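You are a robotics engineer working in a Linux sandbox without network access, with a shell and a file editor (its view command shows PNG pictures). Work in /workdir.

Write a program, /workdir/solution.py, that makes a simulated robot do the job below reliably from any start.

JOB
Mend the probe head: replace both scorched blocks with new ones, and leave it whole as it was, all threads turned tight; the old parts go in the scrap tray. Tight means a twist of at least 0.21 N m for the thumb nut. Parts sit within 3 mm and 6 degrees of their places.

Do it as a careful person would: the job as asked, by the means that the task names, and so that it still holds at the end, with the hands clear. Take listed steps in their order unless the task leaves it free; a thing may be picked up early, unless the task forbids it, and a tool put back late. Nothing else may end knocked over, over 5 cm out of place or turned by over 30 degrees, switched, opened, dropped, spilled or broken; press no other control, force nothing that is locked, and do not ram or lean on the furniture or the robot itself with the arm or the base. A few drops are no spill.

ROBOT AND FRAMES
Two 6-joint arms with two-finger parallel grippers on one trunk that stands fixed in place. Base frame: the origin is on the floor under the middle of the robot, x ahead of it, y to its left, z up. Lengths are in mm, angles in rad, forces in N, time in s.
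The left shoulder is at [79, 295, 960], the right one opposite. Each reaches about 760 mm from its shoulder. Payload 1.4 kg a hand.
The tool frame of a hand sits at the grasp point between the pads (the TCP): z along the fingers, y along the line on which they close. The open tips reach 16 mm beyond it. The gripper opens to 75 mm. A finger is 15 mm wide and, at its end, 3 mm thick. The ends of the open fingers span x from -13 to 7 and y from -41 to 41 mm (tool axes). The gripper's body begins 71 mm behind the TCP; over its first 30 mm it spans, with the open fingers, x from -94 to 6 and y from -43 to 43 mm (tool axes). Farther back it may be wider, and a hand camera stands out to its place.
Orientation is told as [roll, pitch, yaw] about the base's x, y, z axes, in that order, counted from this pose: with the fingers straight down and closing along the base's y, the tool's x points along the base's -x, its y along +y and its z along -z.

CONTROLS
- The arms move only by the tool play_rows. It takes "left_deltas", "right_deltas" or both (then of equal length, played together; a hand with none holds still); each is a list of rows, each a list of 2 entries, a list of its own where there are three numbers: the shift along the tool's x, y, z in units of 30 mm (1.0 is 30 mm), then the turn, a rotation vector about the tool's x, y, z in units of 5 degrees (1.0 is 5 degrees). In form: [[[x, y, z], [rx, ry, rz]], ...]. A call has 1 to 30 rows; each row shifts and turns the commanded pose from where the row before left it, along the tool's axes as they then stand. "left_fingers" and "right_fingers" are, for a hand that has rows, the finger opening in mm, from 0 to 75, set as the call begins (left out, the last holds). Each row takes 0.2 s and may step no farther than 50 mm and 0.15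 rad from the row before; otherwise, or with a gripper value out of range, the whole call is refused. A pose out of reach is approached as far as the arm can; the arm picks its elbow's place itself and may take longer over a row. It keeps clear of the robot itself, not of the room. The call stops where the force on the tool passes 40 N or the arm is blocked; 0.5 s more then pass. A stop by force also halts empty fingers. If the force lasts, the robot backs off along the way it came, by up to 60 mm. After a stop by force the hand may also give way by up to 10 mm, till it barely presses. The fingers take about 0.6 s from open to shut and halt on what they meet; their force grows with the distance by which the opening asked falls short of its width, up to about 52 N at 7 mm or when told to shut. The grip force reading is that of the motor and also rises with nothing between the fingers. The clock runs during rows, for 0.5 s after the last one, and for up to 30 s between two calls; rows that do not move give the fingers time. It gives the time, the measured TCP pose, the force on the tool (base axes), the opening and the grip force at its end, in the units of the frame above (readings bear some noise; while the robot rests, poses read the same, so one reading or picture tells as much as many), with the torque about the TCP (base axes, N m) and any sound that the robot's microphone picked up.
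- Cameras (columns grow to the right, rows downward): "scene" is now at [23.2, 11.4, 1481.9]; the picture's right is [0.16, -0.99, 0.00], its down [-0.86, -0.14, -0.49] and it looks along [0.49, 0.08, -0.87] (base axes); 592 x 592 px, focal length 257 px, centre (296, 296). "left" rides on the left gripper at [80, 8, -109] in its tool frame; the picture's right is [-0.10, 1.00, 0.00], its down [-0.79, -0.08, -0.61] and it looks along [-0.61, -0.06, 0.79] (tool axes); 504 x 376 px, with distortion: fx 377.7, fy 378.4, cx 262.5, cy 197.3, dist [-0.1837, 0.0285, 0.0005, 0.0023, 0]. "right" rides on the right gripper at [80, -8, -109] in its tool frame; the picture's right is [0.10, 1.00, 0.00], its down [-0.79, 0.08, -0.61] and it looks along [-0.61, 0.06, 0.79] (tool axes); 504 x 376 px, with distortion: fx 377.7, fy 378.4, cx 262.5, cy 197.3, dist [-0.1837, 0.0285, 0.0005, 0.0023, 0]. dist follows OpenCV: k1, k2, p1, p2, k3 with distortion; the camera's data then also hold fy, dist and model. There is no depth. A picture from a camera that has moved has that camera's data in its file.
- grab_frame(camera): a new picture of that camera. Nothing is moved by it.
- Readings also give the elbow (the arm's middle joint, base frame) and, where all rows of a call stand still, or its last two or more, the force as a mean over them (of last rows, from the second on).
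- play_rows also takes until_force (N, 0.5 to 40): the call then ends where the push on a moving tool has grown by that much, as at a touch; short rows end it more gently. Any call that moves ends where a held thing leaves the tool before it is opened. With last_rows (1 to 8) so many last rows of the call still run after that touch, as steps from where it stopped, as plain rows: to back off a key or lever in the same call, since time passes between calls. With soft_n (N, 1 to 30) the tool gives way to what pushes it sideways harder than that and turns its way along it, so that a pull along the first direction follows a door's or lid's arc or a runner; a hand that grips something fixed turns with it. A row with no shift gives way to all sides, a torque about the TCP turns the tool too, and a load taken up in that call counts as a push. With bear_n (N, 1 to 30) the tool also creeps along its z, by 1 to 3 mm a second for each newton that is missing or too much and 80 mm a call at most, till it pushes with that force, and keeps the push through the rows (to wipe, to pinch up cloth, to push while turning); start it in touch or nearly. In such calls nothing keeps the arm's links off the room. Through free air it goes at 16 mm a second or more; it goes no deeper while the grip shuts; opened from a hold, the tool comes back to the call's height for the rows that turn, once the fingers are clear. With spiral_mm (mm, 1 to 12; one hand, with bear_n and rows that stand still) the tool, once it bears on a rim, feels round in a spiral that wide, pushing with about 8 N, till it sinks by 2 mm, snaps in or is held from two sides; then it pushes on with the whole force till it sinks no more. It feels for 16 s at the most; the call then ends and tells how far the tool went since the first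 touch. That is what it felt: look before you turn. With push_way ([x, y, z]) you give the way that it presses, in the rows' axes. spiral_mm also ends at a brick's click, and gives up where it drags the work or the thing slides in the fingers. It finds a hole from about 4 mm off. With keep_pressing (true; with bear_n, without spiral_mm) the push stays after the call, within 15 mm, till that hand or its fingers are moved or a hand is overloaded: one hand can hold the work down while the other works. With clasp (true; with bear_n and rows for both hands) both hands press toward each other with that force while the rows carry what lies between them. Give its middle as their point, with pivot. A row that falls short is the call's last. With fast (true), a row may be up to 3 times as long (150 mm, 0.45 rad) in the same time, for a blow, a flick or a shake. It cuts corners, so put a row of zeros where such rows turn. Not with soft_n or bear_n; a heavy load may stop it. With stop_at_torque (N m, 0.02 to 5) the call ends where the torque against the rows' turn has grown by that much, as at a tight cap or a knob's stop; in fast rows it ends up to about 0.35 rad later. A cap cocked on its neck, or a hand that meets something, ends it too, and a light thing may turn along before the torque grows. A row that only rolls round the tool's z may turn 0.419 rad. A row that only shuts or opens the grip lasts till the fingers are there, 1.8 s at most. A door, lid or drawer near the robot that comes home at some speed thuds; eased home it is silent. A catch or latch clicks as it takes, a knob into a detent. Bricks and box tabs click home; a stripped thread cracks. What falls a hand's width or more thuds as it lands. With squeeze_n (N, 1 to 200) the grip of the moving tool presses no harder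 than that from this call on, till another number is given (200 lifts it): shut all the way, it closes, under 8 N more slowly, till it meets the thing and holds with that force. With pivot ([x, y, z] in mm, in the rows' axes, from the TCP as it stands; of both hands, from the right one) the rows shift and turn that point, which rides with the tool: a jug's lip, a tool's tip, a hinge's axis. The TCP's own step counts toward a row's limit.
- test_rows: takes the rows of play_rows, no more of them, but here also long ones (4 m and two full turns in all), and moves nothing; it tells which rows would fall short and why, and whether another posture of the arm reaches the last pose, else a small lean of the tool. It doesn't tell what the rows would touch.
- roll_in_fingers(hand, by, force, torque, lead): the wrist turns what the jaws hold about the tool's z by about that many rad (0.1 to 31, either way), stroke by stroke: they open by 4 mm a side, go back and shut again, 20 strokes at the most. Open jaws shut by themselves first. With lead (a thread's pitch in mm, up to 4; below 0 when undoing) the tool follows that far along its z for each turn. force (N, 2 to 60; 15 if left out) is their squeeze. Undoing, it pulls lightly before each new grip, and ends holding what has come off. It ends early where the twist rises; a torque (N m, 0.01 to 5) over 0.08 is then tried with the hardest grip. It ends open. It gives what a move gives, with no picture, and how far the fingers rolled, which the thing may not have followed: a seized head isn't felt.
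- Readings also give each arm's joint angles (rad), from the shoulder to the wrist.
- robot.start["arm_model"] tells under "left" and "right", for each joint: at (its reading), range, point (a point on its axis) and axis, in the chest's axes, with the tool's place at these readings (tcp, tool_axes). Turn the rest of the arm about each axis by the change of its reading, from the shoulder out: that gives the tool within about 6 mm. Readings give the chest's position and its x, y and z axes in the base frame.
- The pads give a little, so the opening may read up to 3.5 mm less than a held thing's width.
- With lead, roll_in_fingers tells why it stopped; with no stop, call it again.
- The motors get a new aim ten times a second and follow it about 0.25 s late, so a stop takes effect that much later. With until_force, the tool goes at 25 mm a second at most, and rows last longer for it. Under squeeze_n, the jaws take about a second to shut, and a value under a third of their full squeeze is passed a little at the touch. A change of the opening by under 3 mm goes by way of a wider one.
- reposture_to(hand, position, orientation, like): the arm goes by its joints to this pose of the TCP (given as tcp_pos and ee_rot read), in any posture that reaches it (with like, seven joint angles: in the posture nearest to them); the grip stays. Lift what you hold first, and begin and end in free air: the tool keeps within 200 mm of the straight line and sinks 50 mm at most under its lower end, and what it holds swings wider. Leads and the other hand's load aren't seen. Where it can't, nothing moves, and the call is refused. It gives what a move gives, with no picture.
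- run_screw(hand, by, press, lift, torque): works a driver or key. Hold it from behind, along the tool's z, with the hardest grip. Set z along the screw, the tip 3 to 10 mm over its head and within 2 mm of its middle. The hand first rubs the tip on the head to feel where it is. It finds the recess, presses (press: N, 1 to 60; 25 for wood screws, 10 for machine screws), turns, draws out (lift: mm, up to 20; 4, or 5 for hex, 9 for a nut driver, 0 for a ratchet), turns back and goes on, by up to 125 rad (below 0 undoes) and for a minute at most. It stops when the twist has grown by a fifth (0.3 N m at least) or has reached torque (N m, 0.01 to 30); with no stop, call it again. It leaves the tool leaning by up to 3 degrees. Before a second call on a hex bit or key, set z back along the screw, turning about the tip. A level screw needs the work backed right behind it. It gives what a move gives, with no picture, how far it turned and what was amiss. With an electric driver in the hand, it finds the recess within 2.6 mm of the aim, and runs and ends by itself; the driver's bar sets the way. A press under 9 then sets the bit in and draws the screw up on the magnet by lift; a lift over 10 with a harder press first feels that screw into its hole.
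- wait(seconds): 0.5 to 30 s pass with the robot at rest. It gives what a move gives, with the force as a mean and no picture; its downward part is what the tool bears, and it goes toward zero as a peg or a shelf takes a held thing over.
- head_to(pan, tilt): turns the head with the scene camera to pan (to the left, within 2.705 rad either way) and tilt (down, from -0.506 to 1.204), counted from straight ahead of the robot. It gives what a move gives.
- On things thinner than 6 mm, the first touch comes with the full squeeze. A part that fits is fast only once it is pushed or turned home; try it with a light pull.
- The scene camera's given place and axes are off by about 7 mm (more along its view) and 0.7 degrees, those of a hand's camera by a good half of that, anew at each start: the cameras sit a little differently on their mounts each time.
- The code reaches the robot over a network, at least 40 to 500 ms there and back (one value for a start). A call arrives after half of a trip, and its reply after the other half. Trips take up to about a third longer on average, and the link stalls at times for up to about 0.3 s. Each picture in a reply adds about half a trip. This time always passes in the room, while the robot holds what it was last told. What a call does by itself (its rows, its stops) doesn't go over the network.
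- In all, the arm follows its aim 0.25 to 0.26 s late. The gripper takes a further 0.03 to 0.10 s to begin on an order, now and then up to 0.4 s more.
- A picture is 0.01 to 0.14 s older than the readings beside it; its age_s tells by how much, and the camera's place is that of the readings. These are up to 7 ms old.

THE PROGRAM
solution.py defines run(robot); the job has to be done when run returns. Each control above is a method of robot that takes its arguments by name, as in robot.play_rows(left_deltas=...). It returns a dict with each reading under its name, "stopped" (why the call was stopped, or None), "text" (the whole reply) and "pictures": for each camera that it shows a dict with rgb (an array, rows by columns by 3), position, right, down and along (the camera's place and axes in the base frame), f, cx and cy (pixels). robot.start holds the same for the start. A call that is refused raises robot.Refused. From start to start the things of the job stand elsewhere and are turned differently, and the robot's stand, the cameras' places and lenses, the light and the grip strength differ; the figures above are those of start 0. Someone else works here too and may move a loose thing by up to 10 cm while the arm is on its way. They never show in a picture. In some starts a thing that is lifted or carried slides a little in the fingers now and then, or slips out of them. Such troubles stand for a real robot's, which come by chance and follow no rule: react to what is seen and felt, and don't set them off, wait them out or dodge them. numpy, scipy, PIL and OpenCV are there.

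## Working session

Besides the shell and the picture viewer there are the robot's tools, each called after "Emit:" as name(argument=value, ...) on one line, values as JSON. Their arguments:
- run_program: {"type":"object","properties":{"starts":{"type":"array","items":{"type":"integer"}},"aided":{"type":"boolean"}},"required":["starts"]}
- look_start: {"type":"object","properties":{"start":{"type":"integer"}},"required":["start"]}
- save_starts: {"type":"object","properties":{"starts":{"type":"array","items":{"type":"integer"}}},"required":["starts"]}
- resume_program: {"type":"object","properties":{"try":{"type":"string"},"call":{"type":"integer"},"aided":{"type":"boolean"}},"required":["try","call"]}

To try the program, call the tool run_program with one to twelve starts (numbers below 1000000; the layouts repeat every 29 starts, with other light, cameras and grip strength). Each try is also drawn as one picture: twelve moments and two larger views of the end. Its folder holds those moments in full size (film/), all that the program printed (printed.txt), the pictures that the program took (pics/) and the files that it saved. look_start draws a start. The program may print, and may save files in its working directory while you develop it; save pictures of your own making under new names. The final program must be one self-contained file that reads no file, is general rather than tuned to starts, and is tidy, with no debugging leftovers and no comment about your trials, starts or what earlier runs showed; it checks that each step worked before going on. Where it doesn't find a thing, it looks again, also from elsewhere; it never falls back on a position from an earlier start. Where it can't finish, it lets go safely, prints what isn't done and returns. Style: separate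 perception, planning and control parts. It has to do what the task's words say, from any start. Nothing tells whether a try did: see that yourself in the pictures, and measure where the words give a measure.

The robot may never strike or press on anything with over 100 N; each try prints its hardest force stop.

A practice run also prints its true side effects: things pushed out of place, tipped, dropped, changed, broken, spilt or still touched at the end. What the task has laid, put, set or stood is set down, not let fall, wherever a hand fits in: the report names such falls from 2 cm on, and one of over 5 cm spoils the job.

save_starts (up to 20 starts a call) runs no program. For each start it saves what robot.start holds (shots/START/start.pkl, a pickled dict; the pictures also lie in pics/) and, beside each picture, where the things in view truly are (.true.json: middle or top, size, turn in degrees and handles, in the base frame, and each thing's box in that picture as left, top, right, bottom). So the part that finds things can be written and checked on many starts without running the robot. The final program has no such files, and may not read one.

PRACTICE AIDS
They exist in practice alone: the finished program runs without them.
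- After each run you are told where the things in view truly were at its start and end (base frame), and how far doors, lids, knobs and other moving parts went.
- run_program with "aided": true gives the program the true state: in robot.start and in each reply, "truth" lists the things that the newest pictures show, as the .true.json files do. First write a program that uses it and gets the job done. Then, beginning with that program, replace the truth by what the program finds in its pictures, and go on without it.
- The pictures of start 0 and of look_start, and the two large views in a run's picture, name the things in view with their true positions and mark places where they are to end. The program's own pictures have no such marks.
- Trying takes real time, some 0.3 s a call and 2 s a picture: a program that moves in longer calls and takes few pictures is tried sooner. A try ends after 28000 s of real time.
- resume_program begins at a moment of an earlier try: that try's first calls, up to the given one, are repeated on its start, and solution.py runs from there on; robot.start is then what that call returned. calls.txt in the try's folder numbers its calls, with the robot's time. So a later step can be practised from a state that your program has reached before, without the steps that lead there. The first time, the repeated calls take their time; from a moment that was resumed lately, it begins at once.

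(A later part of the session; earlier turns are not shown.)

```bash
cd /workdir; cat src/a_geometry.py src/b_vision.py src/c_models.py
```

```text
import itertools
import math
from collections import Counter
from functools import partial

import cv2
import numpy as np
from scipy.spatial.transform import Rotation

# =============================================================================
# Geometry. Lengths are in mm, poses are 4 x 4 matrices.
# =============================================================================

UP = np.array([0.0, 0.0, 1.0])
FINGERS_DOWN = np.diag([-1.0, 1.0, -1.0])
DEG = math.pi / 180


def pose(position=(0, 0, 0), axes=None):
    matrix = np.eye(4)
    matrix[:3, 3] = position
    if axes is not None:
        matrix[:3, :3] = axes
    return matrix


def poses(positions, axes):
    """An array of poses from arrays of positions and of axes."""
    positions, axes = np.asarray(positions, float), np.asarray(axes, float)
    matrices = np.tile(np.eye(4), np.broadcast_shapes(positions.shape[:-1], axes.shape[:-2]) + (1, 1))
    matrices[..., :3, 3], matrices[..., :3, :3] = positions, axes
    return matrices


def rotate(axes, vectors):
    return (axes @ np.asarray(vectors, float)[..., None])[..., 0]


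def spins(axis, angles):
    """Turn matrices about one axis, for an array of angles."""
    cross = np.cross(np.eye(3), axis)
    angles = np.asarray(angles)[..., None, None]
    return np.eye(3) + np.sin(angles) * cross + (1 - np.cos(angles)) * (cross @ cross)


def planar(positions, yaws):
    return poses(positions, spins(UP, yaws))


def inverse(matrices):
    axes = np.swapaxes(matrices[..., :3, :3], -1, -2)
    return poses(-rotate(axes, matrices[..., :3, 3]), axes)


def apply(matrix, points):
    return np.asarray(points, float) @ matrix[:3, :3].T + matrix[:3, 3]


def turn(vector):
    return Rotation.from_rotvec(np.array(vector, float)).as_matrix()


def turn_vector(axes):
    return Rotation.from_matrix(axes[:3, :3]).as_rotvec()


def upright(position, yaw=0.0):
    return pose(position, turn(UP * yaw))


def yaw_of(matrix):
    return math.atan2(matrix[1, 0], matrix[0, 0])


def lean_of(matrix):
    return math.acos(min(1.0, max(-1.0, matrix[2, 2])))


def wrap(angle, period=2 * math.pi):
    return (angle + period / 2) % period - period / 2


def shifted(matrices, shift):
    return poses(matrices[..., :3, 3] + shift, matrices[..., :3, :3])


def unit(vectors):
    return vectors / np.maximum(np.linalg.norm(vectors, axis=-1, keepdims=True), 1e-9)


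def twist_pose(twist):
    """The small motion given by a shift and a turn about the origin."""
    spin = turn(twist[3:])
    return pose(turn(twist[3:] / 2) @ twist[:3], spin)


def freedom(frame, shifts, turns):
    """Twists (6 x n) along and about the axes of a frame, one standard deviation each."""
    shifts, turns = np.broadcast_to(shifts, 3), np.broadcast_to(turns, 3)
    columns = []
    for axis, shift, angle in zip(frame[:3, :3].T, shifts, turns):
        if shift:
            columns.append(np.r_[axis, 0, 0, 0] * shift)
        if angle:
            columns.append(np.r_[np.cross(frame[:3, 3], axis), axis] * angle)
    return np.array(columns).T
# =============================================================================
# Perception, part 1: pictures, and fitting the edges of a known shape to them
# =============================================================================

# Colours as (log red/green, log blue/green), with the cast taken out: the middle and the spread.
COLOURS = {
    "orange": ((0.52, -1.05), (0.22, 0.50)),
    "brass": ((0.28, -1.20), (0.22, 0.55)),
    "beige": ((0.04, -0.27), (0.11, 0.15)),
    "grey": ((0.00, 0.00), (0.13, 0.14)),
    "brown": ((0.17, -0.27), (0.14, 0.24)),
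    "blue": ((-0.70, 0.48), (0.42, 0.135)),
    "bench": ((-0.37, 0.19), (0.21, 0.11)),
    "green": ((-0.95, -0.60), (0.45, 0.27)),
    "red": ((1.30, -0.08), (0.50, 0.35)),
    "dark": ((0.02, -0.03), (0.22, 0.20)),
}


class Picture:
    """One camera picture with its lens and its colour maps."""

    def __init__(self, data, balance=((0.0, 0.0), 70.0)):
        self.rgb = np.asarray(data["rgb"], np.float32)
        self.height, self.width = self.rgb.shape[:2]
        self.focal = np.array([data["f"], data.get("fy", data["f"])], float)
        self.centre = np.array([data["cx"], data["cy"]], float)
        self.dist = np.array(data.get("dist", np.zeros(5)), float)
        axes = np.column_stack([data["right"], data["down"], data["along"]])
        self.given_pose = pose(data["position"], Rotation.from_matrix(axes).as_matrix())
        self.smooth = cv2.GaussianBlur(self.rgb, (0, 0), 0.7)
        logs = np.log(self.smooth + 4.0)
        self.chroma = np.dstack([logs[..., 0] - logs[..., 1], logs[..., 2] - logs[..., 1]])
        self.balance = self.bench_balance() or balance
        self.chroma -= np.float32(self.balance[0])
        self.hidden = np.zeros((self.height, self.width), bool)
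        self.maps = {}

    def bench_balance(self):
        """The picture's colour cast and the brightness of the bench; None if it shows too little of that."""
        colours, middle = self.chroma[::3, ::3].reshape(-1, 2), COLOURS["bench"][0]
        for window in (0.24, 0.18, 0.12):
            near = np.linalg.norm(colours - middle, axis=1) < window
            if near.mean() < 0.06:
                return None
            middle = np.median(colours[near], axis=0)
        return middle - COLOURS["bench"][0], float(np.median(self.smooth[::3, ::3].mean(axis=2).ravel()[near]))

    def colour(self, name):
        """How well each pixel matches a colour, from 0 to 1."""
        if name not in self.maps:
            middle, spread = COLOURS[name]
            far = (((self.chroma - np.float32(middle)) / np.float32(spread)) ** 2).sum(axis=2)
            if name in ("dark", "brown"):
                far = far + (self.smooth.mean(axis=2) / (65 if name == "dark" else 1.15 * self.balance[1])) ** 4
            self.maps[name] = 1 / (1 + (far / 2) ** 2)
        return self.maps[name]

    def project(self, points):
        """Pixels of points given in the camera's frame."""
        flat = points[..., :2] / np.maximum(points[..., 2:], 1.0)
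        flat = flat * np.minimum(1, 1.3 / np.maximum(np.linalg.norm(flat, axis=-1, keepdims=True), 1e-9)) \
            if self.dist.any() else flat
        x, y = flat[..., 0], flat[..., 1]
        k1, k2, p1, p2, k3 = self.dist
        r2 = x * x + y * y
        radial = 1 + r2 * (k1 + r2 * (k2 + r2 * k3))
        bent = np.stack([x * radial + 2 * p1 * x * y + p2 * (r2 + 2 * x * x),
                         y * radial + 2 * p2 * x * y + p1 * (r2 + 2 * y * y)], axis=-1)
        return bent * self.focal + self.centre

    def rays(self, pixels):
        """Directions in the camera's frame that the pixels look along."""
        matrix = np.array([[self.focal[0], 0, self.centre[0]], [0, self.focal[1], self.centre[1]], [0, 0, 1]])
        flat = cv2.undistortPointsIter(np.asarray(pixels, float).reshape(-1, 1, 2), matrix, self.dist, None, None,
                                       (cv2.TERM_CRITERIA_COUNT, 15, 0)).reshape(-1, 2)
        return np.column_stack([flat, np.ones(len(flat))])

    def shows(self, pixels, border=3):
        """Which pixels lie in the picture and clear of the fingers."""
        x, y = np.rint(pixels[..., 0]).astype(int), np.rint(pixels[..., 1]).astype(int)
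        inside = (x >= border) & (y >= border) & (x < self.width - border) & (y < self.height - border)
        return inside & ~self.hidden[np.clip(y, 0, self.height - 1), np.clip(x, 0, self.width - 1)]

    def motion(self, points, twists):
        """Pixel shifts (n x 2 x k) of the points under each of the twists."""
        moves = twists[:3].T[None] + np.cross(twists[3:].T[None], points[:, None])
        return (self.project(points[:, None] + 0.01 * moves) - self.project(points)[:, None]).transpose(0, 2, 1) * 100


def sample(image, pixels):
    pixels = np.asarray(pixels, np.float32)
    grid = pixels.reshape(len(pixels), -1, 2)
    values = cv2.remap(image, grid[..., 0], grid[..., 1], cv2.INTER_LINEAR, borderMode=cv2.BORDER_REPLICATE)
    return values.reshape(pixels.shape[:-1] + image.shape[2:])


class Shape:
    """Points on the edges of a rigid thing, and the convex solids that it is made of.

    Each point has the edge's direction, the normals of the two faces that meet there, the ways into
    those faces, and the thing's colour.
    """

    FIELDS = ("points", "along", "normals", "inward", "colours", "alone")

    def __init__(self):
        self.points, self.along = np.zeros((0, 3)), np.zeros((0, 3))
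        self.normals, self.inward = np.zeros((0, 2, 3)), np.zeros((0, 2, 3))
        self.colours, self.alone = np.zeros(0, object), np.zeros(0, bool)
        self.solids = []

    def edge(self, start, end, normals, inward, colour, alone, step):
        start, end = np.array(start, float), np.array(end, float)
        count = max(1, round(np.linalg.norm(end - start) / step))
        part = Shape()
        part.points = start + np.outer((np.arange(count) + 0.5) / count, end - start)
        part.along = np.tile(unit(end - start), (count, 1))
        part.normals, part.inward = np.tile(normals, (count, 1, 1)), np.tile(inward, (count, 1, 1))
        part.colours, part.alone = np.full(count, colour, object), np.full(count, alone)
        return self.add(part)

    def prism(self, outline, low, high, colour, edges="top bottom sides", hole=False, alone=True, step=3.0,
              corner=0.0):
        """An upright prism over a counter-clockwise outline. Alone: its surroundings have another colour."""
        outline = np.column_stack([outline, np.zeros(len(outline))])
        ways = unit(np.roll(outline, -1, axis=0) - outline)
        outward = np.cross(ways, UP) * (-1 if hole else 1)
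        for i, (a, b) in enumerate(zip(outline, np.roll(outline, -1, axis=0))):
            a_in, b_in, out = a + ways[i] * corner, b - ways[i] * corner, outward[i]
            if "top" in edges:
                second = np.zeros(3) if hole else out
                self.edge(a_in + UP * high, b_in + UP * high, [UP, second], [-out, -UP], colour, alone, step)
            if "bottom" in edges:
                self.edge(a_in + UP * low, b_in + UP * low, [-UP, out], [-out, UP], colour, alone, step)
            if "sides" in edges:
                self.edge(a + UP * (low + 1), a + UP * (high - 1), [outward[i - 1], out], [-ways[i - 1], ways[i]],
                          colour, alone, step)
        if not hole:
            normals = np.vstack([outward, UP, -UP])
            self.solids.append((normals, np.r_[(outward * outline).sum(axis=1), high, -low]))
        return self

    def box(self, length, width, low, high, x=0.0, y=0.0):
        """A solid with no edges to look for."""
        return self.prism(rectangle(length, width, x, y), low, high, None, "")

    def add(self, other, place=None, only_hiding=False):
        place = np.eye(4) if place is None else place
        axes = place[:3, :3].T
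        if not only_hiding:
            moved = (apply(place, other.points), other.along @ axes, other.normals @ axes, other.inward @ axes,
                     other.colours, other.alone)
            for field, values in zip(self.FIELDS, moved):
                setattr(self, field, np.concatenate([getattr(self, field), values]))
        self.solids += [(n @ axes, d + n @ axes @ place[:3, 3]) for n, d in other.solids]
        return self

    def hides(self, eye, points, skin=0.4):
        """Which points a solid hides from the eye."""
        hidden = np.zeros(len(points), bool)
        for normals, offsets in self.solids:
            room = offsets - skin - normals @ eye
            rate = (points - eye) @ normals.T
            with np.errstate(divide="ignore", invalid="ignore"):
                cross = room / rate
            enter = np.where(rate < 0, cross, 0).max(axis=1)
            leave = np.where(rate >= 0, cross, 1).min(axis=1)
            hidden |= np.maximum(enter, 0) < np.minimum(leave, 1)
        return hidden


def rectangle(length, width, x=0.0, y=0.0):
    return np.array([[-1, -1], [1, -1], [1, 1], [-1, 1]]) * [length / 2, width / 2] + [x, y]


def circle(radius, x=0.0, y=0.0, sides=20):
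    angles = np.arange(sides) * 2 * math.pi / sides
    return np.column_stack([np.cos(angles), np.sin(angles)]) * radius + [x, y]


def ring(length, width, height=0.0, step=10.0):
    """Points round a rectangle."""
    corners = rectangle(length, width)
    sides = [np.linspace(a, b, max(2, round(np.linalg.norm(b - a) / step)), endpoint=False)
             for a, b in zip(corners, np.roll(corners, -1, axis=0))]
    return np.column_stack([np.vstack(sides), np.full(sum(map(len, sides)), height)])


class Outline:
    """The edge points of a shape that a picture should show, for one pose in the camera's frame."""

    def __init__(self, picture, shape, place, border=3):
        eye = inverse(place)[:3, 3]
        facing = np.einsum("nfk,nk->nf", shape.normals, unit(eye - shape.points))
        front = facing > 0.12
        points = apply(place, shape.points)
        pixels = picture.project(points)
        keep = front.any(axis=1) & (points[:, 2] > 25) & (picture.shows(pixels, border) if border else True)
        index = np.flatnonzero(keep)
        index = index[~shape.hides(eye, shape.points[index])]
        self.index, self.points, self.pixels = index, points[index], pixels[index]
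        self.crease = front[index].all(axis=1)
        self.colours, self.alone = shape.colours[index], shape.alone[index] & ~self.crease
        self.along = unit(picture.project(apply(place, shape.points[index] + shape.along[index])) - self.pixels)
        across = self.along[:, ::-1] * [1, -1]
        inward = shape.inward[index, facing[index].argmax(axis=1)]
        inner = picture.project(apply(place, shape.points[index] + inward)) - self.pixels
        self.across = across * np.where((across * inner).sum(axis=1) > 0, -1, 1)[:, None]

    def __len__(self):
        return len(self.index)

    def edges_near(self, picture, reach, count=3):
        """Offsets along each outward normal of the likeliest picture edges, and their strengths."""
        steps = np.arange(-reach - 3, reach + 4, dtype=np.float32)
        lines = self.pixels[:, None] + steps[None, :, None] * self.across[:, None]
        profile = sum(sample(picture.smooth, lines + side * self.along[:, None]) for side in (-1.2, 0, 1.2)) / 3
        match = np.zeros(lines.shape[:2], np.float32)
        for name in set(self.colours):
            chosen = self.colours == name
            match[chosen] = sample(picture.colour(name), lines[chosen])
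        slope = np.linalg.norm(profile[:, 2:] - profile[:, :-2], axis=2)
        contrast = slope[:, 2:-2] / (profile[:, 3:-3].mean(axis=2) + 25)
        inner, outer = np.maximum(match[:, :-6], match[:, 1:-5]), match[:, 6:]
        fits = inner * np.where(self.crease[:, None], outer, np.where(self.alone[:, None], 1 - 0.8 * outer, 1))
        before, here, after = slope[:, 1:-3], slope[:, 2:-2], slope[:, 3:-1]
        peak = (here >= before) & (here > after) & picture.shows(lines[:, 3:-3], 2)
        strength = peak * fits * contrast ** 2 / (contrast ** 2 + 0.12 ** 2)
        offsets = steps[3:-3] + 0.5 * (before - after) / np.minimum(before - 2 * here + after, -1e-6)
        best = np.argsort(-strength, axis=1)[:, :count]
        strength = np.take_along_axis(strength, best, 1)
        return np.where(strength > 0, np.take_along_axis(offsets, best, 1), 0), strength


class Fit:
    """A shape's pose in the camera's frame, with the measures of how far it can be trusted."""

    def __init__(self, place, support, count, information, outline=None, offsets=None, weights=None):
        self.place, self.support, self.count, self.information = place, support, count, information
        self.outline, self.offsets, self.weights = outline, offsets, weights


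def search_shape(picture, shape, place, twists, rounds=4, tries=1200):
    """Finds a shape roughly, by drawing poses and keeping those whose outline sits on its colours."""
    random = np.random.default_rng(0)
    spread = np.eye(twists.shape[1])
    total = np.zeros(twists.shape[1])
    start = place
    for _ in range(rounds):
        outline = Outline(picture, shape, place, border=0)
        chosen = np.flatnonzero(outline.alone & (np.abs(outline.pixels - picture.centre) < picture.width * 0.6).all(1))
        if len(chosen) < 8:
            break
        chosen = random.permutation(chosen)[:220]
        motion = picture.motion(outline.points[chosen], twists)
        draws = random.normal(size=(tries, len(total))) @ spread.T
        draws[0] = 0
        moves = np.einsum("nak,tk->nta", motion, draws)
        gap = float(np.clip(0.22 * np.sqrt((moves ** 2).mean()), 1.5, 6))
        pixels = outline.pixels[chosen, None] + moves
        step = gap * outline.across[chosen, None]
        score = np.zeros(pixels.shape[:2])
        for name in set(outline.colours[chosen]):
            rows = outline.colours[chosen] == name
            blurred = cv2.GaussianBlur(picture.colour(name), (0, 0), gap * 0.6)
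            score[rows] = sample(blurred, pixels[rows] - step[rows]) - sample(blurred, pixels[rows] + step[rows])
        score = np.where(picture.shows(pixels), score, 0.1).mean(axis=0) - 0.003 * ((draws + total) ** 2).sum(axis=1)
        elite = draws[np.argsort(-score)[:tries // 40]]
        middle = elite[:tries // 150].mean(axis=0)
        total = total + middle
        spread = np.linalg.cholesky(1.3 * np.cov(elite.T).reshape(len(total), -1) + 0.03 * spread @ spread.T)
        place = twist_pose(twists @ total) @ start
    return place


def fit_shape(picture, shape, guess, twists, start=None, reaches=(12, 6, 4)):
    """Draws a shape's edges onto those of the picture. The twists tell how far the guess may be off."""
    size = twists.shape[1]
    values = np.zeros(size)
    if start is not None:
        change = start @ inverse(guess)
        spin = turn_vector(change)
        values = np.linalg.lstsq(twists, np.r_[turn(-spin / 2) @ change[:3, 3], spin], rcond=None)[0]
    result = Fit(guess, 0.0, 0, np.eye(size))
    for reach in reaches:
        outline = Outline(picture, shape, twist_pose(twists @ values) @ guess)
        if len(outline) < 6:
            return Fit(guess, 0.0, 0, np.eye(size))
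        offsets, strength = outline.edges_near(picture, reach)
        slopes = np.einsum("na,nak->nk", outline.across, picture.motion(outline.points, twists))
        change = np.zeros(size)
        for window in np.geomspace(reach / 2, max(0.8, reach / 6), 6):
            misses = offsets - (slopes @ change)[:, None]
            weights = strength * np.exp(-0.5 * (misses / window) ** 2)
            weights /= weights.sum(axis=1, keepdims=True) + 0.12
            trust = 1 / (1.5 + 0.5 * window ** 2)
            information = trust * (slopes.T * weights.sum(axis=1)) @ slopes + np.eye(size)
            change = np.linalg.solve(information, trust * slopes.T @ (weights * offsets).sum(axis=1) - values)
        values = values + change
        found = weights.sum(axis=1)
        result = Fit(twist_pose(twists @ values) @ guess, float(found.mean()), float(found.sum()), information,
                     outline, (weights * offsets).sum(axis=1) / np.maximum(found, 1e-6), found)
    return result
# =============================================================================
# Perception, part 2: the shapes of the parts and of the fingers
# The head's frame: x along the row of sockets, y away from its label, z up from the bench.
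# Each loose part has its origin in the middle of its underside.
# =============================================================================

BENCH_Z = 720.0
BASE_SIZE, BASE_TOP = (236.0, 100.0), 15.0
PLATE_SIZE, PLATE_SEAT = (224.0, 52.0, 8.0), 33.0
NUT_RADIUS, NUT_HEIGHT, NUT_SEAT = 14.66, 17.0, 41.0
STUD_X, STUD_TOP = (-94.0, 94.0), 51.0
PITCH, THREAD_TOP = 1.25, 49.3
SOCKET_X = (-57.0, -19.0, 19.0, 57.0)
BLOCK_BODY, BLOCK_FOOT, BLOCK_HEIGHT, BLOCK_SEAT = (30.0, 24.0, 15.2), (22.0, 14.0, 7.0), 38.0, 8.0
TRAY_SIZES, TRAY_FLOOR, TRAY_WALL = {"red": (110.0, 150.0, 30.0), "green": (100.0, 150.0, 16.0)}, 4.0, 5.0
LEAFLET_WIDTH, LEAFLET_FRONT, LEAFLET_TOP, LEAFLET_BACK = 420.0, (-96.0, 0.0), (38.0, 265.0), (96.0, 0.0)
FULL_OPENING = 75.0
PAD = np.array([-1.0, 0.0, 10.5])

# The outlines of the right hand's fingers as its camera sees them, when shut; the left hand is their mirror image.
FINGER_OUTLINES = (
    (-1, [[-43.6, -1.4, -26.0], [-8.8, 0.3, 14.2], [3.9, -0.1, 18.4], [5.6, -2.5, 17.7], [5.5, -7.6, -10.3],
          [5.5, -22.3, -45.8], [4.1, -24.4, -49.6], [3.5, -24.8, -63.8]],
     [[5.0, -26.0, -100.0], [5.0, 38.0, -100.0], [5.0, 38.0, -59.0], [5.0, -1.0, -59.0]]),
    (1, [[-49.5, 2.2, -32.4], [-7.1, -0.1, 15.2], [5.5, 0.3, 17.5], [4.9, 3.6, 17.8], [6.0, 7.4, -10.2],
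         [6.2, 24.9, -52.5], [4.8, 26.3, -57.4]],
     [[-60.0, 27.0, -70.0], [-70.0, 1.0, -60.0]]),
)


def base_shape():
    shape = Shape().prism(rectangle(*BASE_SIZE), 6, BASE_TOP, "beige", "top", corner=4)
    shape.prism(rectangle(236, 115, 0, -7.5), 0, 5.7, "grey", "top", corner=2, step=4)
    return shape.prism(rectangle(280, 24), 0, 3, "grey", "top", corner=1)


def plate_shape():
    shape = Shape().prism(rectangle(*PLATE_SIZE[:2]), 0, PLATE_SIZE[2], "orange", "top bottom", corner=4)
    for x in SOCKET_X:
        shape.prism(rectangle(25.6, 13.6, x), 0, PLATE_SIZE[2], "orange", "top", hole=True, corner=2)
    return shape


def stud_shape():
    shape = Shape().prism(circle(4.0, sides=8), PLATE_SEAT, STUD_TOP, None, "")
    return shape.prism(circle(9.5, sides=8), BASE_TOP, PLATE_SEAT, None, "")


def socket_shape():
    return Shape().prism(rectangle(22.8, 14.8), BLOCK_SEAT, BASE_TOP, "beige", "top", hole=True, alone=False, corner=1)


def nut_shape():
    shape = Shape().prism(circle(NUT_RADIUS, sides=24), 0, NUT_HEIGHT, "brass", "top bottom", alone=False)
    return shape.prism(circle(4.3, sides=12), 0, NUT_HEIGHT, "brass", "top", hole=True, alone=False)


def block_shape(colour):
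    low, high = BLOCK_FOOT[2], BLOCK_FOOT[2] + BLOCK_BODY[2]
    shape = Shape().prism(rectangle(*BLOCK_BODY[:2]), low, high, colour, corner=1.5, step=2)
    return shape.box(*BLOCK_FOOT[:2], 0, low).box(21, 9, high, BLOCK_HEIGHT)


def tray_shape(colour):
    length, width, height = TRAY_SIZES[colour]
    shape = Shape().prism(rectangle(length, width), 0, height, colour, "top bottom", corner=8, step=5)
    shape.solids = []
    for way in (-1, 1):
        shape.box(length, TRAY_WALL, 0, height, y=way * (width - TRAY_WALL) / 2)
        shape.box(TRAY_WALL, width, 0, height, x=way * (length - TRAY_WALL) / 2)
    return shape.box(length, width, 0, TRAY_FLOOR)


def leaflet_shape():
    """The standing leaflet: the edges of its face, and a solid round the face and its prop."""
    low, high, back = (np.r_[0, corner] for corner in (LEAFLET_FRONT, LEAFLET_TOP, LEAFLET_BACK))
    half, rise = np.array([LEAFLET_WIDTH / 2, 0, 0]), unit(high - low)
    face, rear = np.cross([1, 0, 0], rise), np.cross([1, 0, 0], unit(back - high))
    shape = Shape()
    corners = [low - half, low + half, high + half, high - half]
    for start, end in zip(corners, corners[1:] + corners[:1]):
        shape.edge(start, end, [face, np.zeros(3)], [np.cross(face, unit(end - start)), UP], "grey", False, 12)
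    normals = np.array([face, rear, UP, [1, 0, 0], [-1, 0, 0], [0, -1, 0]])
    shape.solids = [(normals, np.array([face @ low + 0.2, rear @ back, high[2], half[0], half[0], -low[1]]))]
    return shape


class Form:
    """A kind of loose part: its shape and colour, and the box of its body by which it is gripped.

    On the way down to its seat it is clear of everything at the height hover, and begins to enter at the height rim.
    """

    def __init__(self, shape, colour, size, bottom, height, tip_heights, grip_axes, hover, rim):
        self.shape, self.colour, self.size, self.height = shape, colour, np.array(size), height
        self.middle = UP * (bottom + size[2] / 2)
        self.tip_heights, self.grip_axes, self.hover, self.rim = tip_heights, grip_axes, hover, rim
        self.corners = np.vstack([ring(size[0], size[1], bottom, 16), ring(*BLOCK_FOOT[:2], 0, 8)])


BASE, STUD, SOCKET, LEAFLET = base_shape(), stud_shape(), socket_shape(), leaflet_shape()
TRAYS = {colour: tray_shape(colour) for colour in TRAY_SIZES}
FORMS = {
    "nut": Form(nut_shape(), "brass", (28.5, 28.5, NUT_HEIGHT), 0, NUT_HEIGHT, (5.5,), (2,), 24, STUD_TOP - NUT_SEAT),
    "plate": Form(plate_shape(), "orange", PLATE_SIZE, 0, PLATE_SIZE[2], (1.3,), (1,), 32, STUD_TOP - PLATE_SEAT),
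    **{kind: Form(block_shape(colour), colour, BLOCK_BODY, BLOCK_FOOT[2], BLOCK_HEIGHT, (3.0, 6.5), (1, 0), 40,
                  BASE_TOP - BLOCK_SEAT) for kind, colour in (("old", "brown"), ("new", "blue"))},
}


def finger_polygons(side, opening):
    """For each finger, in the tool's frame: the corners of its clear outline and those of its root."""
    mirror = [1, 1 if side == "right" else -1, 1]
    return [[(np.array(corners) + [0, way * opening / 2, 0]) * mirror for corners in parts]
            for way, *parts in FINGER_OUTLINES]


def finger_shape(side, opening):
    shape = Shape()
    for corners, _ in finger_polygons(side, opening):
        middle = corners.mean(axis=0)
        for start, end in zip(corners, corners[1:]):
            shape.edge(start, end, [[0.6, 0, -0.8], [0, 0, 0]], [unit(middle - (start + end) / 2), UP], "dark", True,
                       2.5)
    return shape


def hide_fingers(picture, side, opening, tool_in_camera):
    mask = np.zeros((picture.height, picture.width), np.uint8)
    for corners, root in finger_polygons(side, opening):
        ring = np.vstack([corners, root, corners[:1]])
        dense = np.concatenate([np.linspace(a, b, 6) for a, b in zip(ring, ring[1:])])
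        cv2.fillPoly(mask, [np.rint(picture.project(apply(tool_in_camera, dense))).astype(np.int32)], 1)
    rail = picture.project(apply(tool_in_camera, [[0, 0, -70]]))[0, 1]
    mask[int(rail):] = 1
    picture.hidden = cv2.dilate(mask, np.ones((5, 5), np.uint8)) > 0


def find_tool(picture, side, opening, guess):
    """The tool's pose in the frame of its own camera, from the fingers' outlines."""
    shape = finger_shape(side, opening)
    twists = freedom(np.eye(4), (2.5, 2.5, 5), 0.3 * DEG)
    best = None
    for depth in (0, -8, 8, -15, 15):
        rough = search_shape(picture, shape, shifted(guess, UP * depth), twists)
        fit = fit_shape(picture, shape, guess, twists, rough)
        best = fit if best is None or fit.support > best.support else best
        if best.support > 0.72:
            break
    return best
```

```bash
cd /workdir; cat src/d_finding.py src/e_kinematics.py
```

```text
# =============================================================================
# Perception, part 3: finding things in a picture whose camera pose is known
# =============================================================================


class View:
    """A picture and the poses of its camera and hand in the base frame. Fixed: the head in it gave those poses."""

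    def __init__(self, picture, camera, tool=None, fixed=False):
        self.picture, self.camera, self.tool, self.fixed = picture, camera, tool, fixed

    def pixels(self, points):
        """Where points appear, and whether the picture shows them."""
        local = apply(inverse(self.camera), points)
        pixels = self.picture.project(local)
        return pixels, self.picture.shows(pixels) & (local[..., 2] > 25)

    def on_level(self, pixels, height):
        """The points at this height above the bench that the pixels show."""
        rays = self.picture.rays(pixels) @ self.camera[:3, :3].T
        return self.camera[:3, 3] + rays * ((BENCH_Z + height - self.camera[2, 3]) / np.minimum(rays[:, 2:], -0.05))

    def match(self, colour, points):
        """How well the picture matches a colour at the points; not a number where it doesn't show them."""
        if not np.size(points):
            return np.full(1, np.nan)
        pixels, shown = self.pixels(np.reshape(points, (-1, 3)))
        values = np.concatenate([sample(self.picture.colour(colour), pixels[first:first + 30000])
                                 for first in range(0, len(pixels), 30000)])
        return np.where(shown, values, np.nan).reshape(np.shape(points)[:-1])

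    def share(self, colour, points):
        """The share of the shown points that have the colour, and the share of the points that are shown."""
        values = self.match(colour, points)
        shown = np.isfinite(values)
        return (values[shown] > 0.4).sum() / max(1, shown.sum()), shown.mean()

    def patches(self, colour, height):
        """The patches of a colour, each with its smallest rectangle at that height: pose, length and width."""
        mask = ((self.picture.colour(colour) > 0.5) & ~self.picture.hidden).astype(np.uint8)
        contours = cv2.findContours(mask, cv2.RETR_EXTERNAL, cv2.CHAIN_APPROX_NONE)[0]
        found = []
        for contour in sorted(contours, key=cv2.contourArea, reverse=True)[:25]:
            if len(contour) < 8:
                continue
            points = self.on_level(contour[:, 0], height)
            middle, sides, angle = cv2.minAreaRect(points[:, :2].astype(np.float32))
            yaw = angle * DEG + (0 if sides[0] > sides[1] else math.pi / 2)
            found.append(Patch(upright([*middle, BENCH_Z], yaw), max(sides), min(sides), contour))
        return found

    def fit(self, shape, guess, shifts, turns, search=True):
        """Fits a shape near a guess; shifts and turns tell how far off that may be, in the base's axes."""
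        to_camera = inverse(self.camera)
        twists = freedom(to_camera @ pose(guess[:3, 3]), shifts, turns)
        return self.fit_within(shape, guess, twists, search)

    def fit_within(self, shape, guess, twists, search=True):
        local = inverse(self.camera) @ guess
        best = fit_shape(self.picture, shape, local, twists)
        if search:
            rough = search_shape(self.picture, shape, local, twists)
            best = max(best, fit_shape(self.picture, shape, local, twists, rough), key=lambda fit: fit.support)
        best.place = self.camera @ best.place
        return best


class Patch:
    def __init__(self, place, length, width, contour):
        self.place, self.length, self.width, self.contour = place, length, width, contour


def find_head(view):
    """The head's pose from its guard plate, or None. Its label faces the robot."""
    shape = base_shape().add(plate_shape(), pose(UP * PLATE_SEAT))
    best, best_score = None, 0.3
    for patch in view.patches("orange", PLATE_SEAT + 6):
        if not (170 < patch.length < 270 and 35 < patch.width < 85):
            continue
        guess = patch.place
        if guess[:3, 1] @ guess[:3, 3] < 0:
            guess = guess @ upright([0, 0, 0], math.pi)
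        fit = view.fit(shape, guess, (5, 5, 0), (0, 0, 1.5 * DEG))
        score = min(fit.support + 0.2, view.share("bench", apply(fit.place, ring(300, 170)))[0])
        if score > best_score:
            best, best_score = fit.place, score
    return best


def fit_tray(view, colour, guess):
    """Fits a tray near a guess; None if it isn't there."""
    length, width, height = TRAY_SIZES[colour]
    inside = np.vstack([ring(length - 16, width - 16, height / 2), ring(length - 50, width - 50, height / 2)])
    fit = view.fit(TRAYS[colour], guess, (5, 5, 1), (0, 0, 4 * DEG))
    fit.support = 0.7 * fit.support + 0.3 * view.share(colour, apply(fit.place, inside))[0]
    return fit if fit.support > 0.55 and fit.count > 20 else None


def find_tray(view, colour, near):
    """The best fit of a tray within reach of a point, or None. Part of the tray may be hidden."""
    (length, width, height), fits = TRAY_SIZES[colour], []
    for patch in view.patches(colour, height * 0.8):
        if not (70 < patch.length < 200 and 45 < patch.width < 140):
            continue
        if np.linalg.norm(patch.place[:2, 3] - near[:2]) > 450:
            continue
        for yaw, (long, wide) in ((math.pi / 2, (width, length)), (0.0, (length, width))):
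            slack = np.maximum([long - patch.length, wide - patch.width], 0) / 2
            for ways in {(a * (slack[0] > 5), b * (slack[1] > 5)) for a in (-1, 1) for b in (-1, 1)}:
                fits.append(fit_tray(view, colour, patch.place @ upright([*(slack * ways), 0], yaw)))
    return max(filter(None, fits), key=lambda fit: fit.support, default=None)


def find_leaflet(view, head):
    """The pose of the leaflet behind the head, or None: pale inside, with the bench along its lower edges."""
    shape = leaflet_shape()
    low = shape.points[:, 2] < 130
    points, inward = shape.points[low][::2], shape.inward[low, 0][::2]
    x, y, yaw = (grid.ravel() for grid in np.meshgrid(np.arange(-360, 361, 12), np.arange(130, 420, 9),
                                                      np.arange(-40, 41, 3) * DEG))
    places = head @ planar(np.column_stack([x, y, 0 * x]), yaw)
    scores = np.zeros(len(places))
    for way in (1, -1):
        probes = rotate(places[:, None, :3, :3], points + way * 9 * inward) + places[:, None, :3, 3]
        scores -= way * np.nan_to_num(view.match("bench", probes), nan=0.5).mean(axis=1)
    fits = [view.fit(shape, places[index], (8, 8, 4), (0.7 * DEG, 0.7 * DEG, 2 * DEG), search=False)
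            for index in np.argsort(-scores)[:12]]
    best = max(fits, key=lambda fit: fit.support)
    return upright([*best.place[:2, 3], BENCH_Z], yaw_of(best.place)) if best.support > 0.45 else None


class BenchMap:
    """Where the bench was seen to be bare."""

    CELL = 4.0

    def __init__(self):
        self.corner = np.array([100.0, -800.0])
        x, y = np.meshgrid(np.arange(200), np.arange(400), indexing="ij")
        self.cells = np.dstack([x * self.CELL + self.corner[0], y * self.CELL + self.corner[1], 0 * x + BENCH_Z])
        self.bare = np.zeros(x.shape, bool)
        self.distance = np.zeros(x.shape, np.float32)

    def add(self, view):
        self.bare |= np.nan_to_num(view.match("bench", self.cells)) > 0.3
        smooth = cv2.medianBlur(np.pad(self.bare, 1).astype(np.uint8), 3)
        self.distance = cv2.distanceTransform(smooth, cv2.DIST_L2, 5)[1:-1, 1:-1] * self.CELL

    def room(self, points):
        """How far each point is from anything that isn't bare bench."""
        index = np.rint((np.asarray(points)[..., :2] - self.corner) / self.CELL).astype(int)
        index = np.clip(index, 0, np.array(self.bare.shape) - 1)
        return self.distance[index[..., 0], index[..., 1]]


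def top_points(form):
    """Points on the top of a part's body, a little inside its edges."""
    top = form.middle[2] + form.size[2] / 2
    if form.size[0] == form.size[1]:
        return np.column_stack([circle(0.35 * form.size[0]), np.full(20, top)])
    return ring(form.size[0] - 5, form.size[1] - 5, top, 5)


def top_share(view, form, place, others):
    """The share of a part's top that has the form's colour, and the share of it that the picture shows."""
    points = apply(place, top_points(form))
    open_points = points[~others.hides(view.camera[:3, 3], points)]
    coloured, shown = view.share(form.colour, open_points)
    return coloured, shown * len(open_points) / len(points)


def fit_resting(view, form, guess, others, shift=4.0, yaw=6 * DEG):
    """Fits a part that stands near a guess, among other solids; None if it isn't there."""
    shape = Shape().add(form.shape).add(others, inverse(guess), only_hiding=True)
    round_part = form.size[0] == form.size[1]
    fit = view.fit(shape, guess, (shift, shift, 1.2 if view.fixed else 3.0),
                   (0.3 * DEG, 0.3 * DEG, 0 if round_part else yaw))
    coloured, shown = top_share(view, form, fit.place, others)
    return fit if fit.support > 0.45 and fit.count > 10 and coloured > 0.5 and shown > 0.3 else None


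def find_resting(view, form, floor_at, others):
    """Every part of this form that the picture shows standing. floor_at tells the height that a place has."""
    found, (length, width, _) = [], form.size
    for patch in view.patches(form.colour, form.middle[2] + 5):
        if not (0.6 * length < patch.length < 1.25 * length + 35 and 0.5 * width < patch.width < 1.25 * width + 25):
            continue
        middle = patch.place[:3, 3] + UP * floor_at(patch.place[:3, 3])
        if others.hides(view.camera[:3, 3], middle[None] + form.middle)[0]:
            continue
        turns = (0,) if length == width or length > 2 * width else np.arange(0, 180, 30) * DEG
        fits = [fit_resting(view, form, upright(middle, yaw_of(patch.place) + angle), others, yaw=10 * DEG)
                for angle in turns]
        fit = max(filter(None, fits), key=lambda each: each.support, default=None)
        if fit and all(np.linalg.norm(fit.place[:3, 3] - other.place[:3, 3]) > 15 for other in found):
            found.append(fit)
    return found


def fit_held(view, form, hold):
    """Fits a part between the fingers, where it can only slide and swing. Gives its pose in the tool's frame."""
    tool = view.tool
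    twists = freedom(inverse(view.camera) @ tool @ pose(PAD), (2.5, 0.5, 2.0), (0.8 * DEG, 3 * DEG, 0.8 * DEG))
    fit = view.fit_within(form.shape, tool @ hold, twists)
    return inverse(tool) @ fit.place if fit.support > 0.45 and fit.count > 8 else None


def nut_rise(view, seat, expected):
    """How far above its seat a nut is on its stud, or None if it isn't there."""
    form = FORMS["nut"]
    fit = view.fit(form.shape, shifted(seat, UP * expected), (0.5, 0.5, 3), 0.2 * DEG)
    there = fit.support > 0.4 and view.share("brass", apply(fit.place, top_points(form)))[0] > 0.5
    return max(0.0, fit.place[2, 3] - seat[2, 3]) if there else None


def is_bare(view, points, others):
    """Whether the bench is bare at the points, as far as the view shows them."""
    bare, shown = view.share("bench", points[~others.hides(view.camera[:3, 3], points, -2)])
    return bare >= 0.7 or shown < 0.2


def kind_of_block(view, seat, others):
    """Whether a block in the head is a sound blue one or a scorched one; None if the view doesn't tell."""
    (blue, shown), (brown, _) = (top_share(view, FORMS[kind], seat, others) for kind in ("new", "old"))
    if shown > 0.5 and max(blue, brown) > 0.4 and min(blue, brown) < 0.25:
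        return "new" if blue > brown else "old"
    return None
# =============================================================================
# Planning, part 1: the arms' kinematics, and how their readings differ from the truth
# =============================================================================


def angle_about(axis, start, end):
    flat = (start * end).sum(-1) - (start * axis).sum(-1) * (end * axis).sum(-1)
    return np.arctan2((np.cross(start, end) * axis).sum(-1), flat)


def hand_pose(position, yaw, tilt=0.0):
    """Fingers down and pointing along the yaw by the tilt; they close level, across the yaw."""
    return poses(position, spins(UP, yaw) @ spins([0, -1, 0], tilt) @ FINGERS_DOWN)


class Linkage:
    """One arm's chain: a swivel, three parallel joints, and a wrist of two crossing ones."""

    def __init__(self, model, chest):
        self.used = [i for i, axis in enumerate(model["axis"]) if np.linalg.norm(axis) > 0.5]
        self.home = np.array(model["at"])[self.used]
        self.limits = np.array(model["range"])[self.used]
        self.points = apply(chest, np.array(model["point"])[self.used])
        self.axes = unit(np.array(model["axis"])[self.used] @ chest[:3, :3].T)
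        self.tool = chest @ pose(model["tcp"], Rotation.from_matrix(np.transpose(model["tool_axes"])).as_matrix())
        self.wrist = self.points[5] + self.axes[5] * (self.axes[5] @ (self.points[4] - self.points[5]))
        self.shoulder = self.points[0]

    def chain(self, joints):
        """The tool's pose, and a point on each joint's axis with that axis, for rows of joint angles."""
        joints = np.asarray(joints)
        axes, shift = np.eye(3), np.zeros(3)
        points, ways = [], []
        for i in range(6):
            step = spins(self.axes[i], joints[..., i] - self.home[i])
            shift = shift + rotate(axes, self.points[i] - step @ self.points[i])
            axes = axes @ step
            points.append(axes @ self.points[i] + shift)
            ways.append(axes @ self.axes[i])
        tool = np.tile(np.eye(4), joints.shape[:-1] + (1, 1))
        tool[..., :3, :3], tool[..., :3, 3] = axes @ self.tool[:3, :3], axes @ self.tool[:3, 3] + shift
        return tool, np.stack(points, -2), np.stack(ways, -2)

    def solve(self, tools):
        """Joint angles for rows of tool poses, and how far each lies inside the joints' ranges (rad)."""
        swivel, normal = self.axes[0], self.axes[1]
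        change = tools[..., :3, :3] @ self.tool[:3, :3].T
        wrist = tools[..., :3, 3] + change @ (self.wrist - self.tool[:3, 3]) - self.shoulder
        first = angle_about(swivel, self.wrist - self.shoulder, wrist)
        change, wrist = spins(swivel, -first) @ change, rotate(spins(swivel, -first), wrist) + self.shoulder
        last_axis = change @ self.axes[5]
        sense = np.sign(np.cross(normal, self.axes[5]) @ self.axes[4])
        pitch = angle_about(normal, self.axes[4], sense * np.cross(normal, last_axis))
        change = spins(normal, -pitch) @ change
        fifth = angle_about(self.axes[4], self.axes[5], change @ self.axes[5])
        sixth = angle_about(self.axes[5], self.axes[4], spins(self.axes[4], -fifth) @ change @ self.axes[4])
        span = wrist - spins(normal, pitch) @ (self.wrist - self.points[3]) - self.points[1]
        upper, fore = self.points[2] - self.points[1], self.points[3] - self.points[2]
        bend = ((span ** 2).sum(-1) - upper @ upper - fore @ fore) / (2 * np.linalg.norm(upper) * np.linalg.norm(fore))
        rest = angle_about(normal, upper, fore)
        third = np.sign(rest) * np.arccos(np.clip(bend, -1, 1)) - rest
        second = angle_about(normal, upper + spins(normal, third) @ fore, span)
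        joints = self.home + np.stack([first, second, third, pitch - second - third, fifth, sixth], -1)
        middle = self.limits.mean(axis=1)
        joints = middle + wrap(joints - middle)
        room = np.minimum(joints - self.limits[:, 0], self.limits[:, 1] - joints)
        room[..., 2] = np.minimum(room[..., 2], 0.4 * np.arccos(np.clip(bend, -1, 1)) - np.maximum(bend - 1, 0) * 5)
        return joints, room.min(axis=-1)


class ArmModel:
    """An arm's linkage, and what pictures have taught about how the tool's true pose differs from its readings."""

    SCATTER = np.r_[[0.9] * 3, [0.2 * DEG] * 3]

    def __init__(self, side, linkage):
        self.side, self.linkage = side, linkage
        size = self.features(linkage.home).shape[-1]
        self.information, self.evidence, self.weights = np.eye(size), np.zeros(size), np.zeros(size)
        self.local_error, self.local_place = np.zeros(6), linkage.tool

    def features(self, joints):
        """The error (shift, turn) at the tool for each cause: joint offsets, sag, the tool's and the arm's mount."""
        tool, points, ways = self.linkage.chain(joints)
        place, axes = tool[..., None, :3, 3], np.swapaxes(tool[..., :3, :3], -1, -2)
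        joint = np.concatenate([np.cross(ways, place - points), ways], -1)
        world, none = np.broadcast_to(np.eye(3), axes.shape), np.zeros(axes.shape)
        causes = [joint * np.array([1, 1, 1.5, 2.5, 2.5, 3])[:, None] * DEG, joint * joint[..., 2:3] / 400 * DEG,
                  np.concatenate([axes, none], -1), np.concatenate([none, axes], -1) * 0.3 * DEG,
                  np.concatenate([world, none], -1) * 8,
                  np.concatenate([np.cross(world, place - [400, 0, 780]), world], -1) * DEG]
        return np.swapaxes(np.concatenate(causes, -2), -1, -2)

    def error(self, joints, read):
        """The learnt error, with what the last picture showed beyond it while the hand stays near."""
        far = (np.linalg.norm(read[..., :3, 3] - self.local_place[:3, 3], axis=-1) / 120
               + np.linalg.norm(read[..., :3, :3] - self.local_place[:3, :3], axis=(-1, -2)))
        return self.features(joints) @ self.weights + np.exp(-far ** 2)[..., None] * self.local_error

    def doubt(self, joints):
        """A square root of the error's covariance."""
        features = self.features(joints)
        return np.linalg.cholesky(features @ np.linalg.solve(self.information, features.T) + np.diag(self.SCATTER ** 2))

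    def learn(self, joints, read, error, information):
        features = self.features(joints)
        trust = np.linalg.solve(np.eye(6) + information @ np.diag(self.SCATTER ** 2), information)
        self.information += features.T @ trust @ features
        self.evidence += features.T @ trust @ error
        self.weights = np.linalg.solve(self.information, self.evidence)
        self.local_error, self.local_place = error - features @ self.weights, read

    def true_pose(self, joints):
        read = self.linkage.chain(joints)[0]
        return corrected(read, self.error(joints, read))

    def aim(self, targets, rounds=3):
        """For true poses: the poses to command, their joint angles, and the room left in the joints."""
        read = np.array(targets)
        for _ in range(rounds):
            read = corrected(targets, -self.error(self.linkage.solve(read)[0], read))
        return (read, *self.linkage.solve(read))


def corrected(tools, errors):
    """Poses moved by errors (shift, turn about the pose's own origin) given in the base's axes."""
    tools = np.array(tools)
    tools[..., :3, 3] += errors[..., :3]
    spin = Rotation.from_rotvec(errors[..., 3:].reshape(-1, 3)).as_matrix().reshape(tools[..., :3, :3].shape)
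    tools[..., :3, :3] = spin @ tools[..., :3, :3]
    return tools


def difference(target, start):
    """The error (shift, turn) that takes one pose to another."""
    return np.r_[target[:3, 3] - start[:3, 3], turn_vector(target[:3, :3] @ start[:3, :3].T)]


def straight(start, end, step=20.0, angle=0.1):
    """Poses on the straight way to the end, without the start."""
    change = difference(end, start)
    count = max(1, math.ceil(max(np.linalg.norm(change[:3]) / step, np.linalg.norm(change[3:]) / angle)))
    return corrected(np.tile(start, (count, 1, 1)), np.outer(np.arange(1, count + 1) / count, change))


def paced(linkage, way, step, angle):
    """Rows along a way of poses: no quicker than the given steps or than suits the joints, and slowing at the end."""
    changes = np.array([difference(end, start) for start, end in zip(way, way[1:])])
    efforts = np.max([np.linalg.norm(changes[:, :3], axis=1) / step, np.linalg.norm(changes[:, 3:], axis=1) / angle,
                      np.abs(np.diff(linkage.solve(way)[0][:, :4], axis=0)).max(axis=1) / 0.11], axis=0) + 1e-6
    marks, speeds = np.r_[0, np.cumsum(efforts)], np.zeros(0)
    while speeds.sum() < marks[-1]:
        rows = np.arange(1, len(speeds) + 2)
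        speeds = np.minimum(1, np.minimum(0.6 * rows, 0.34 * rows[::-1]))
    reached = np.cumsum(speeds) / speeds.sum() * marks[-1]
    index = np.clip(np.searchsorted(marks, reached) - 1, 0, len(efforts) - 1)
    return corrected(way[index], changes[index] * ((reached - marks[index]) / efforts[index])[:, None])
```

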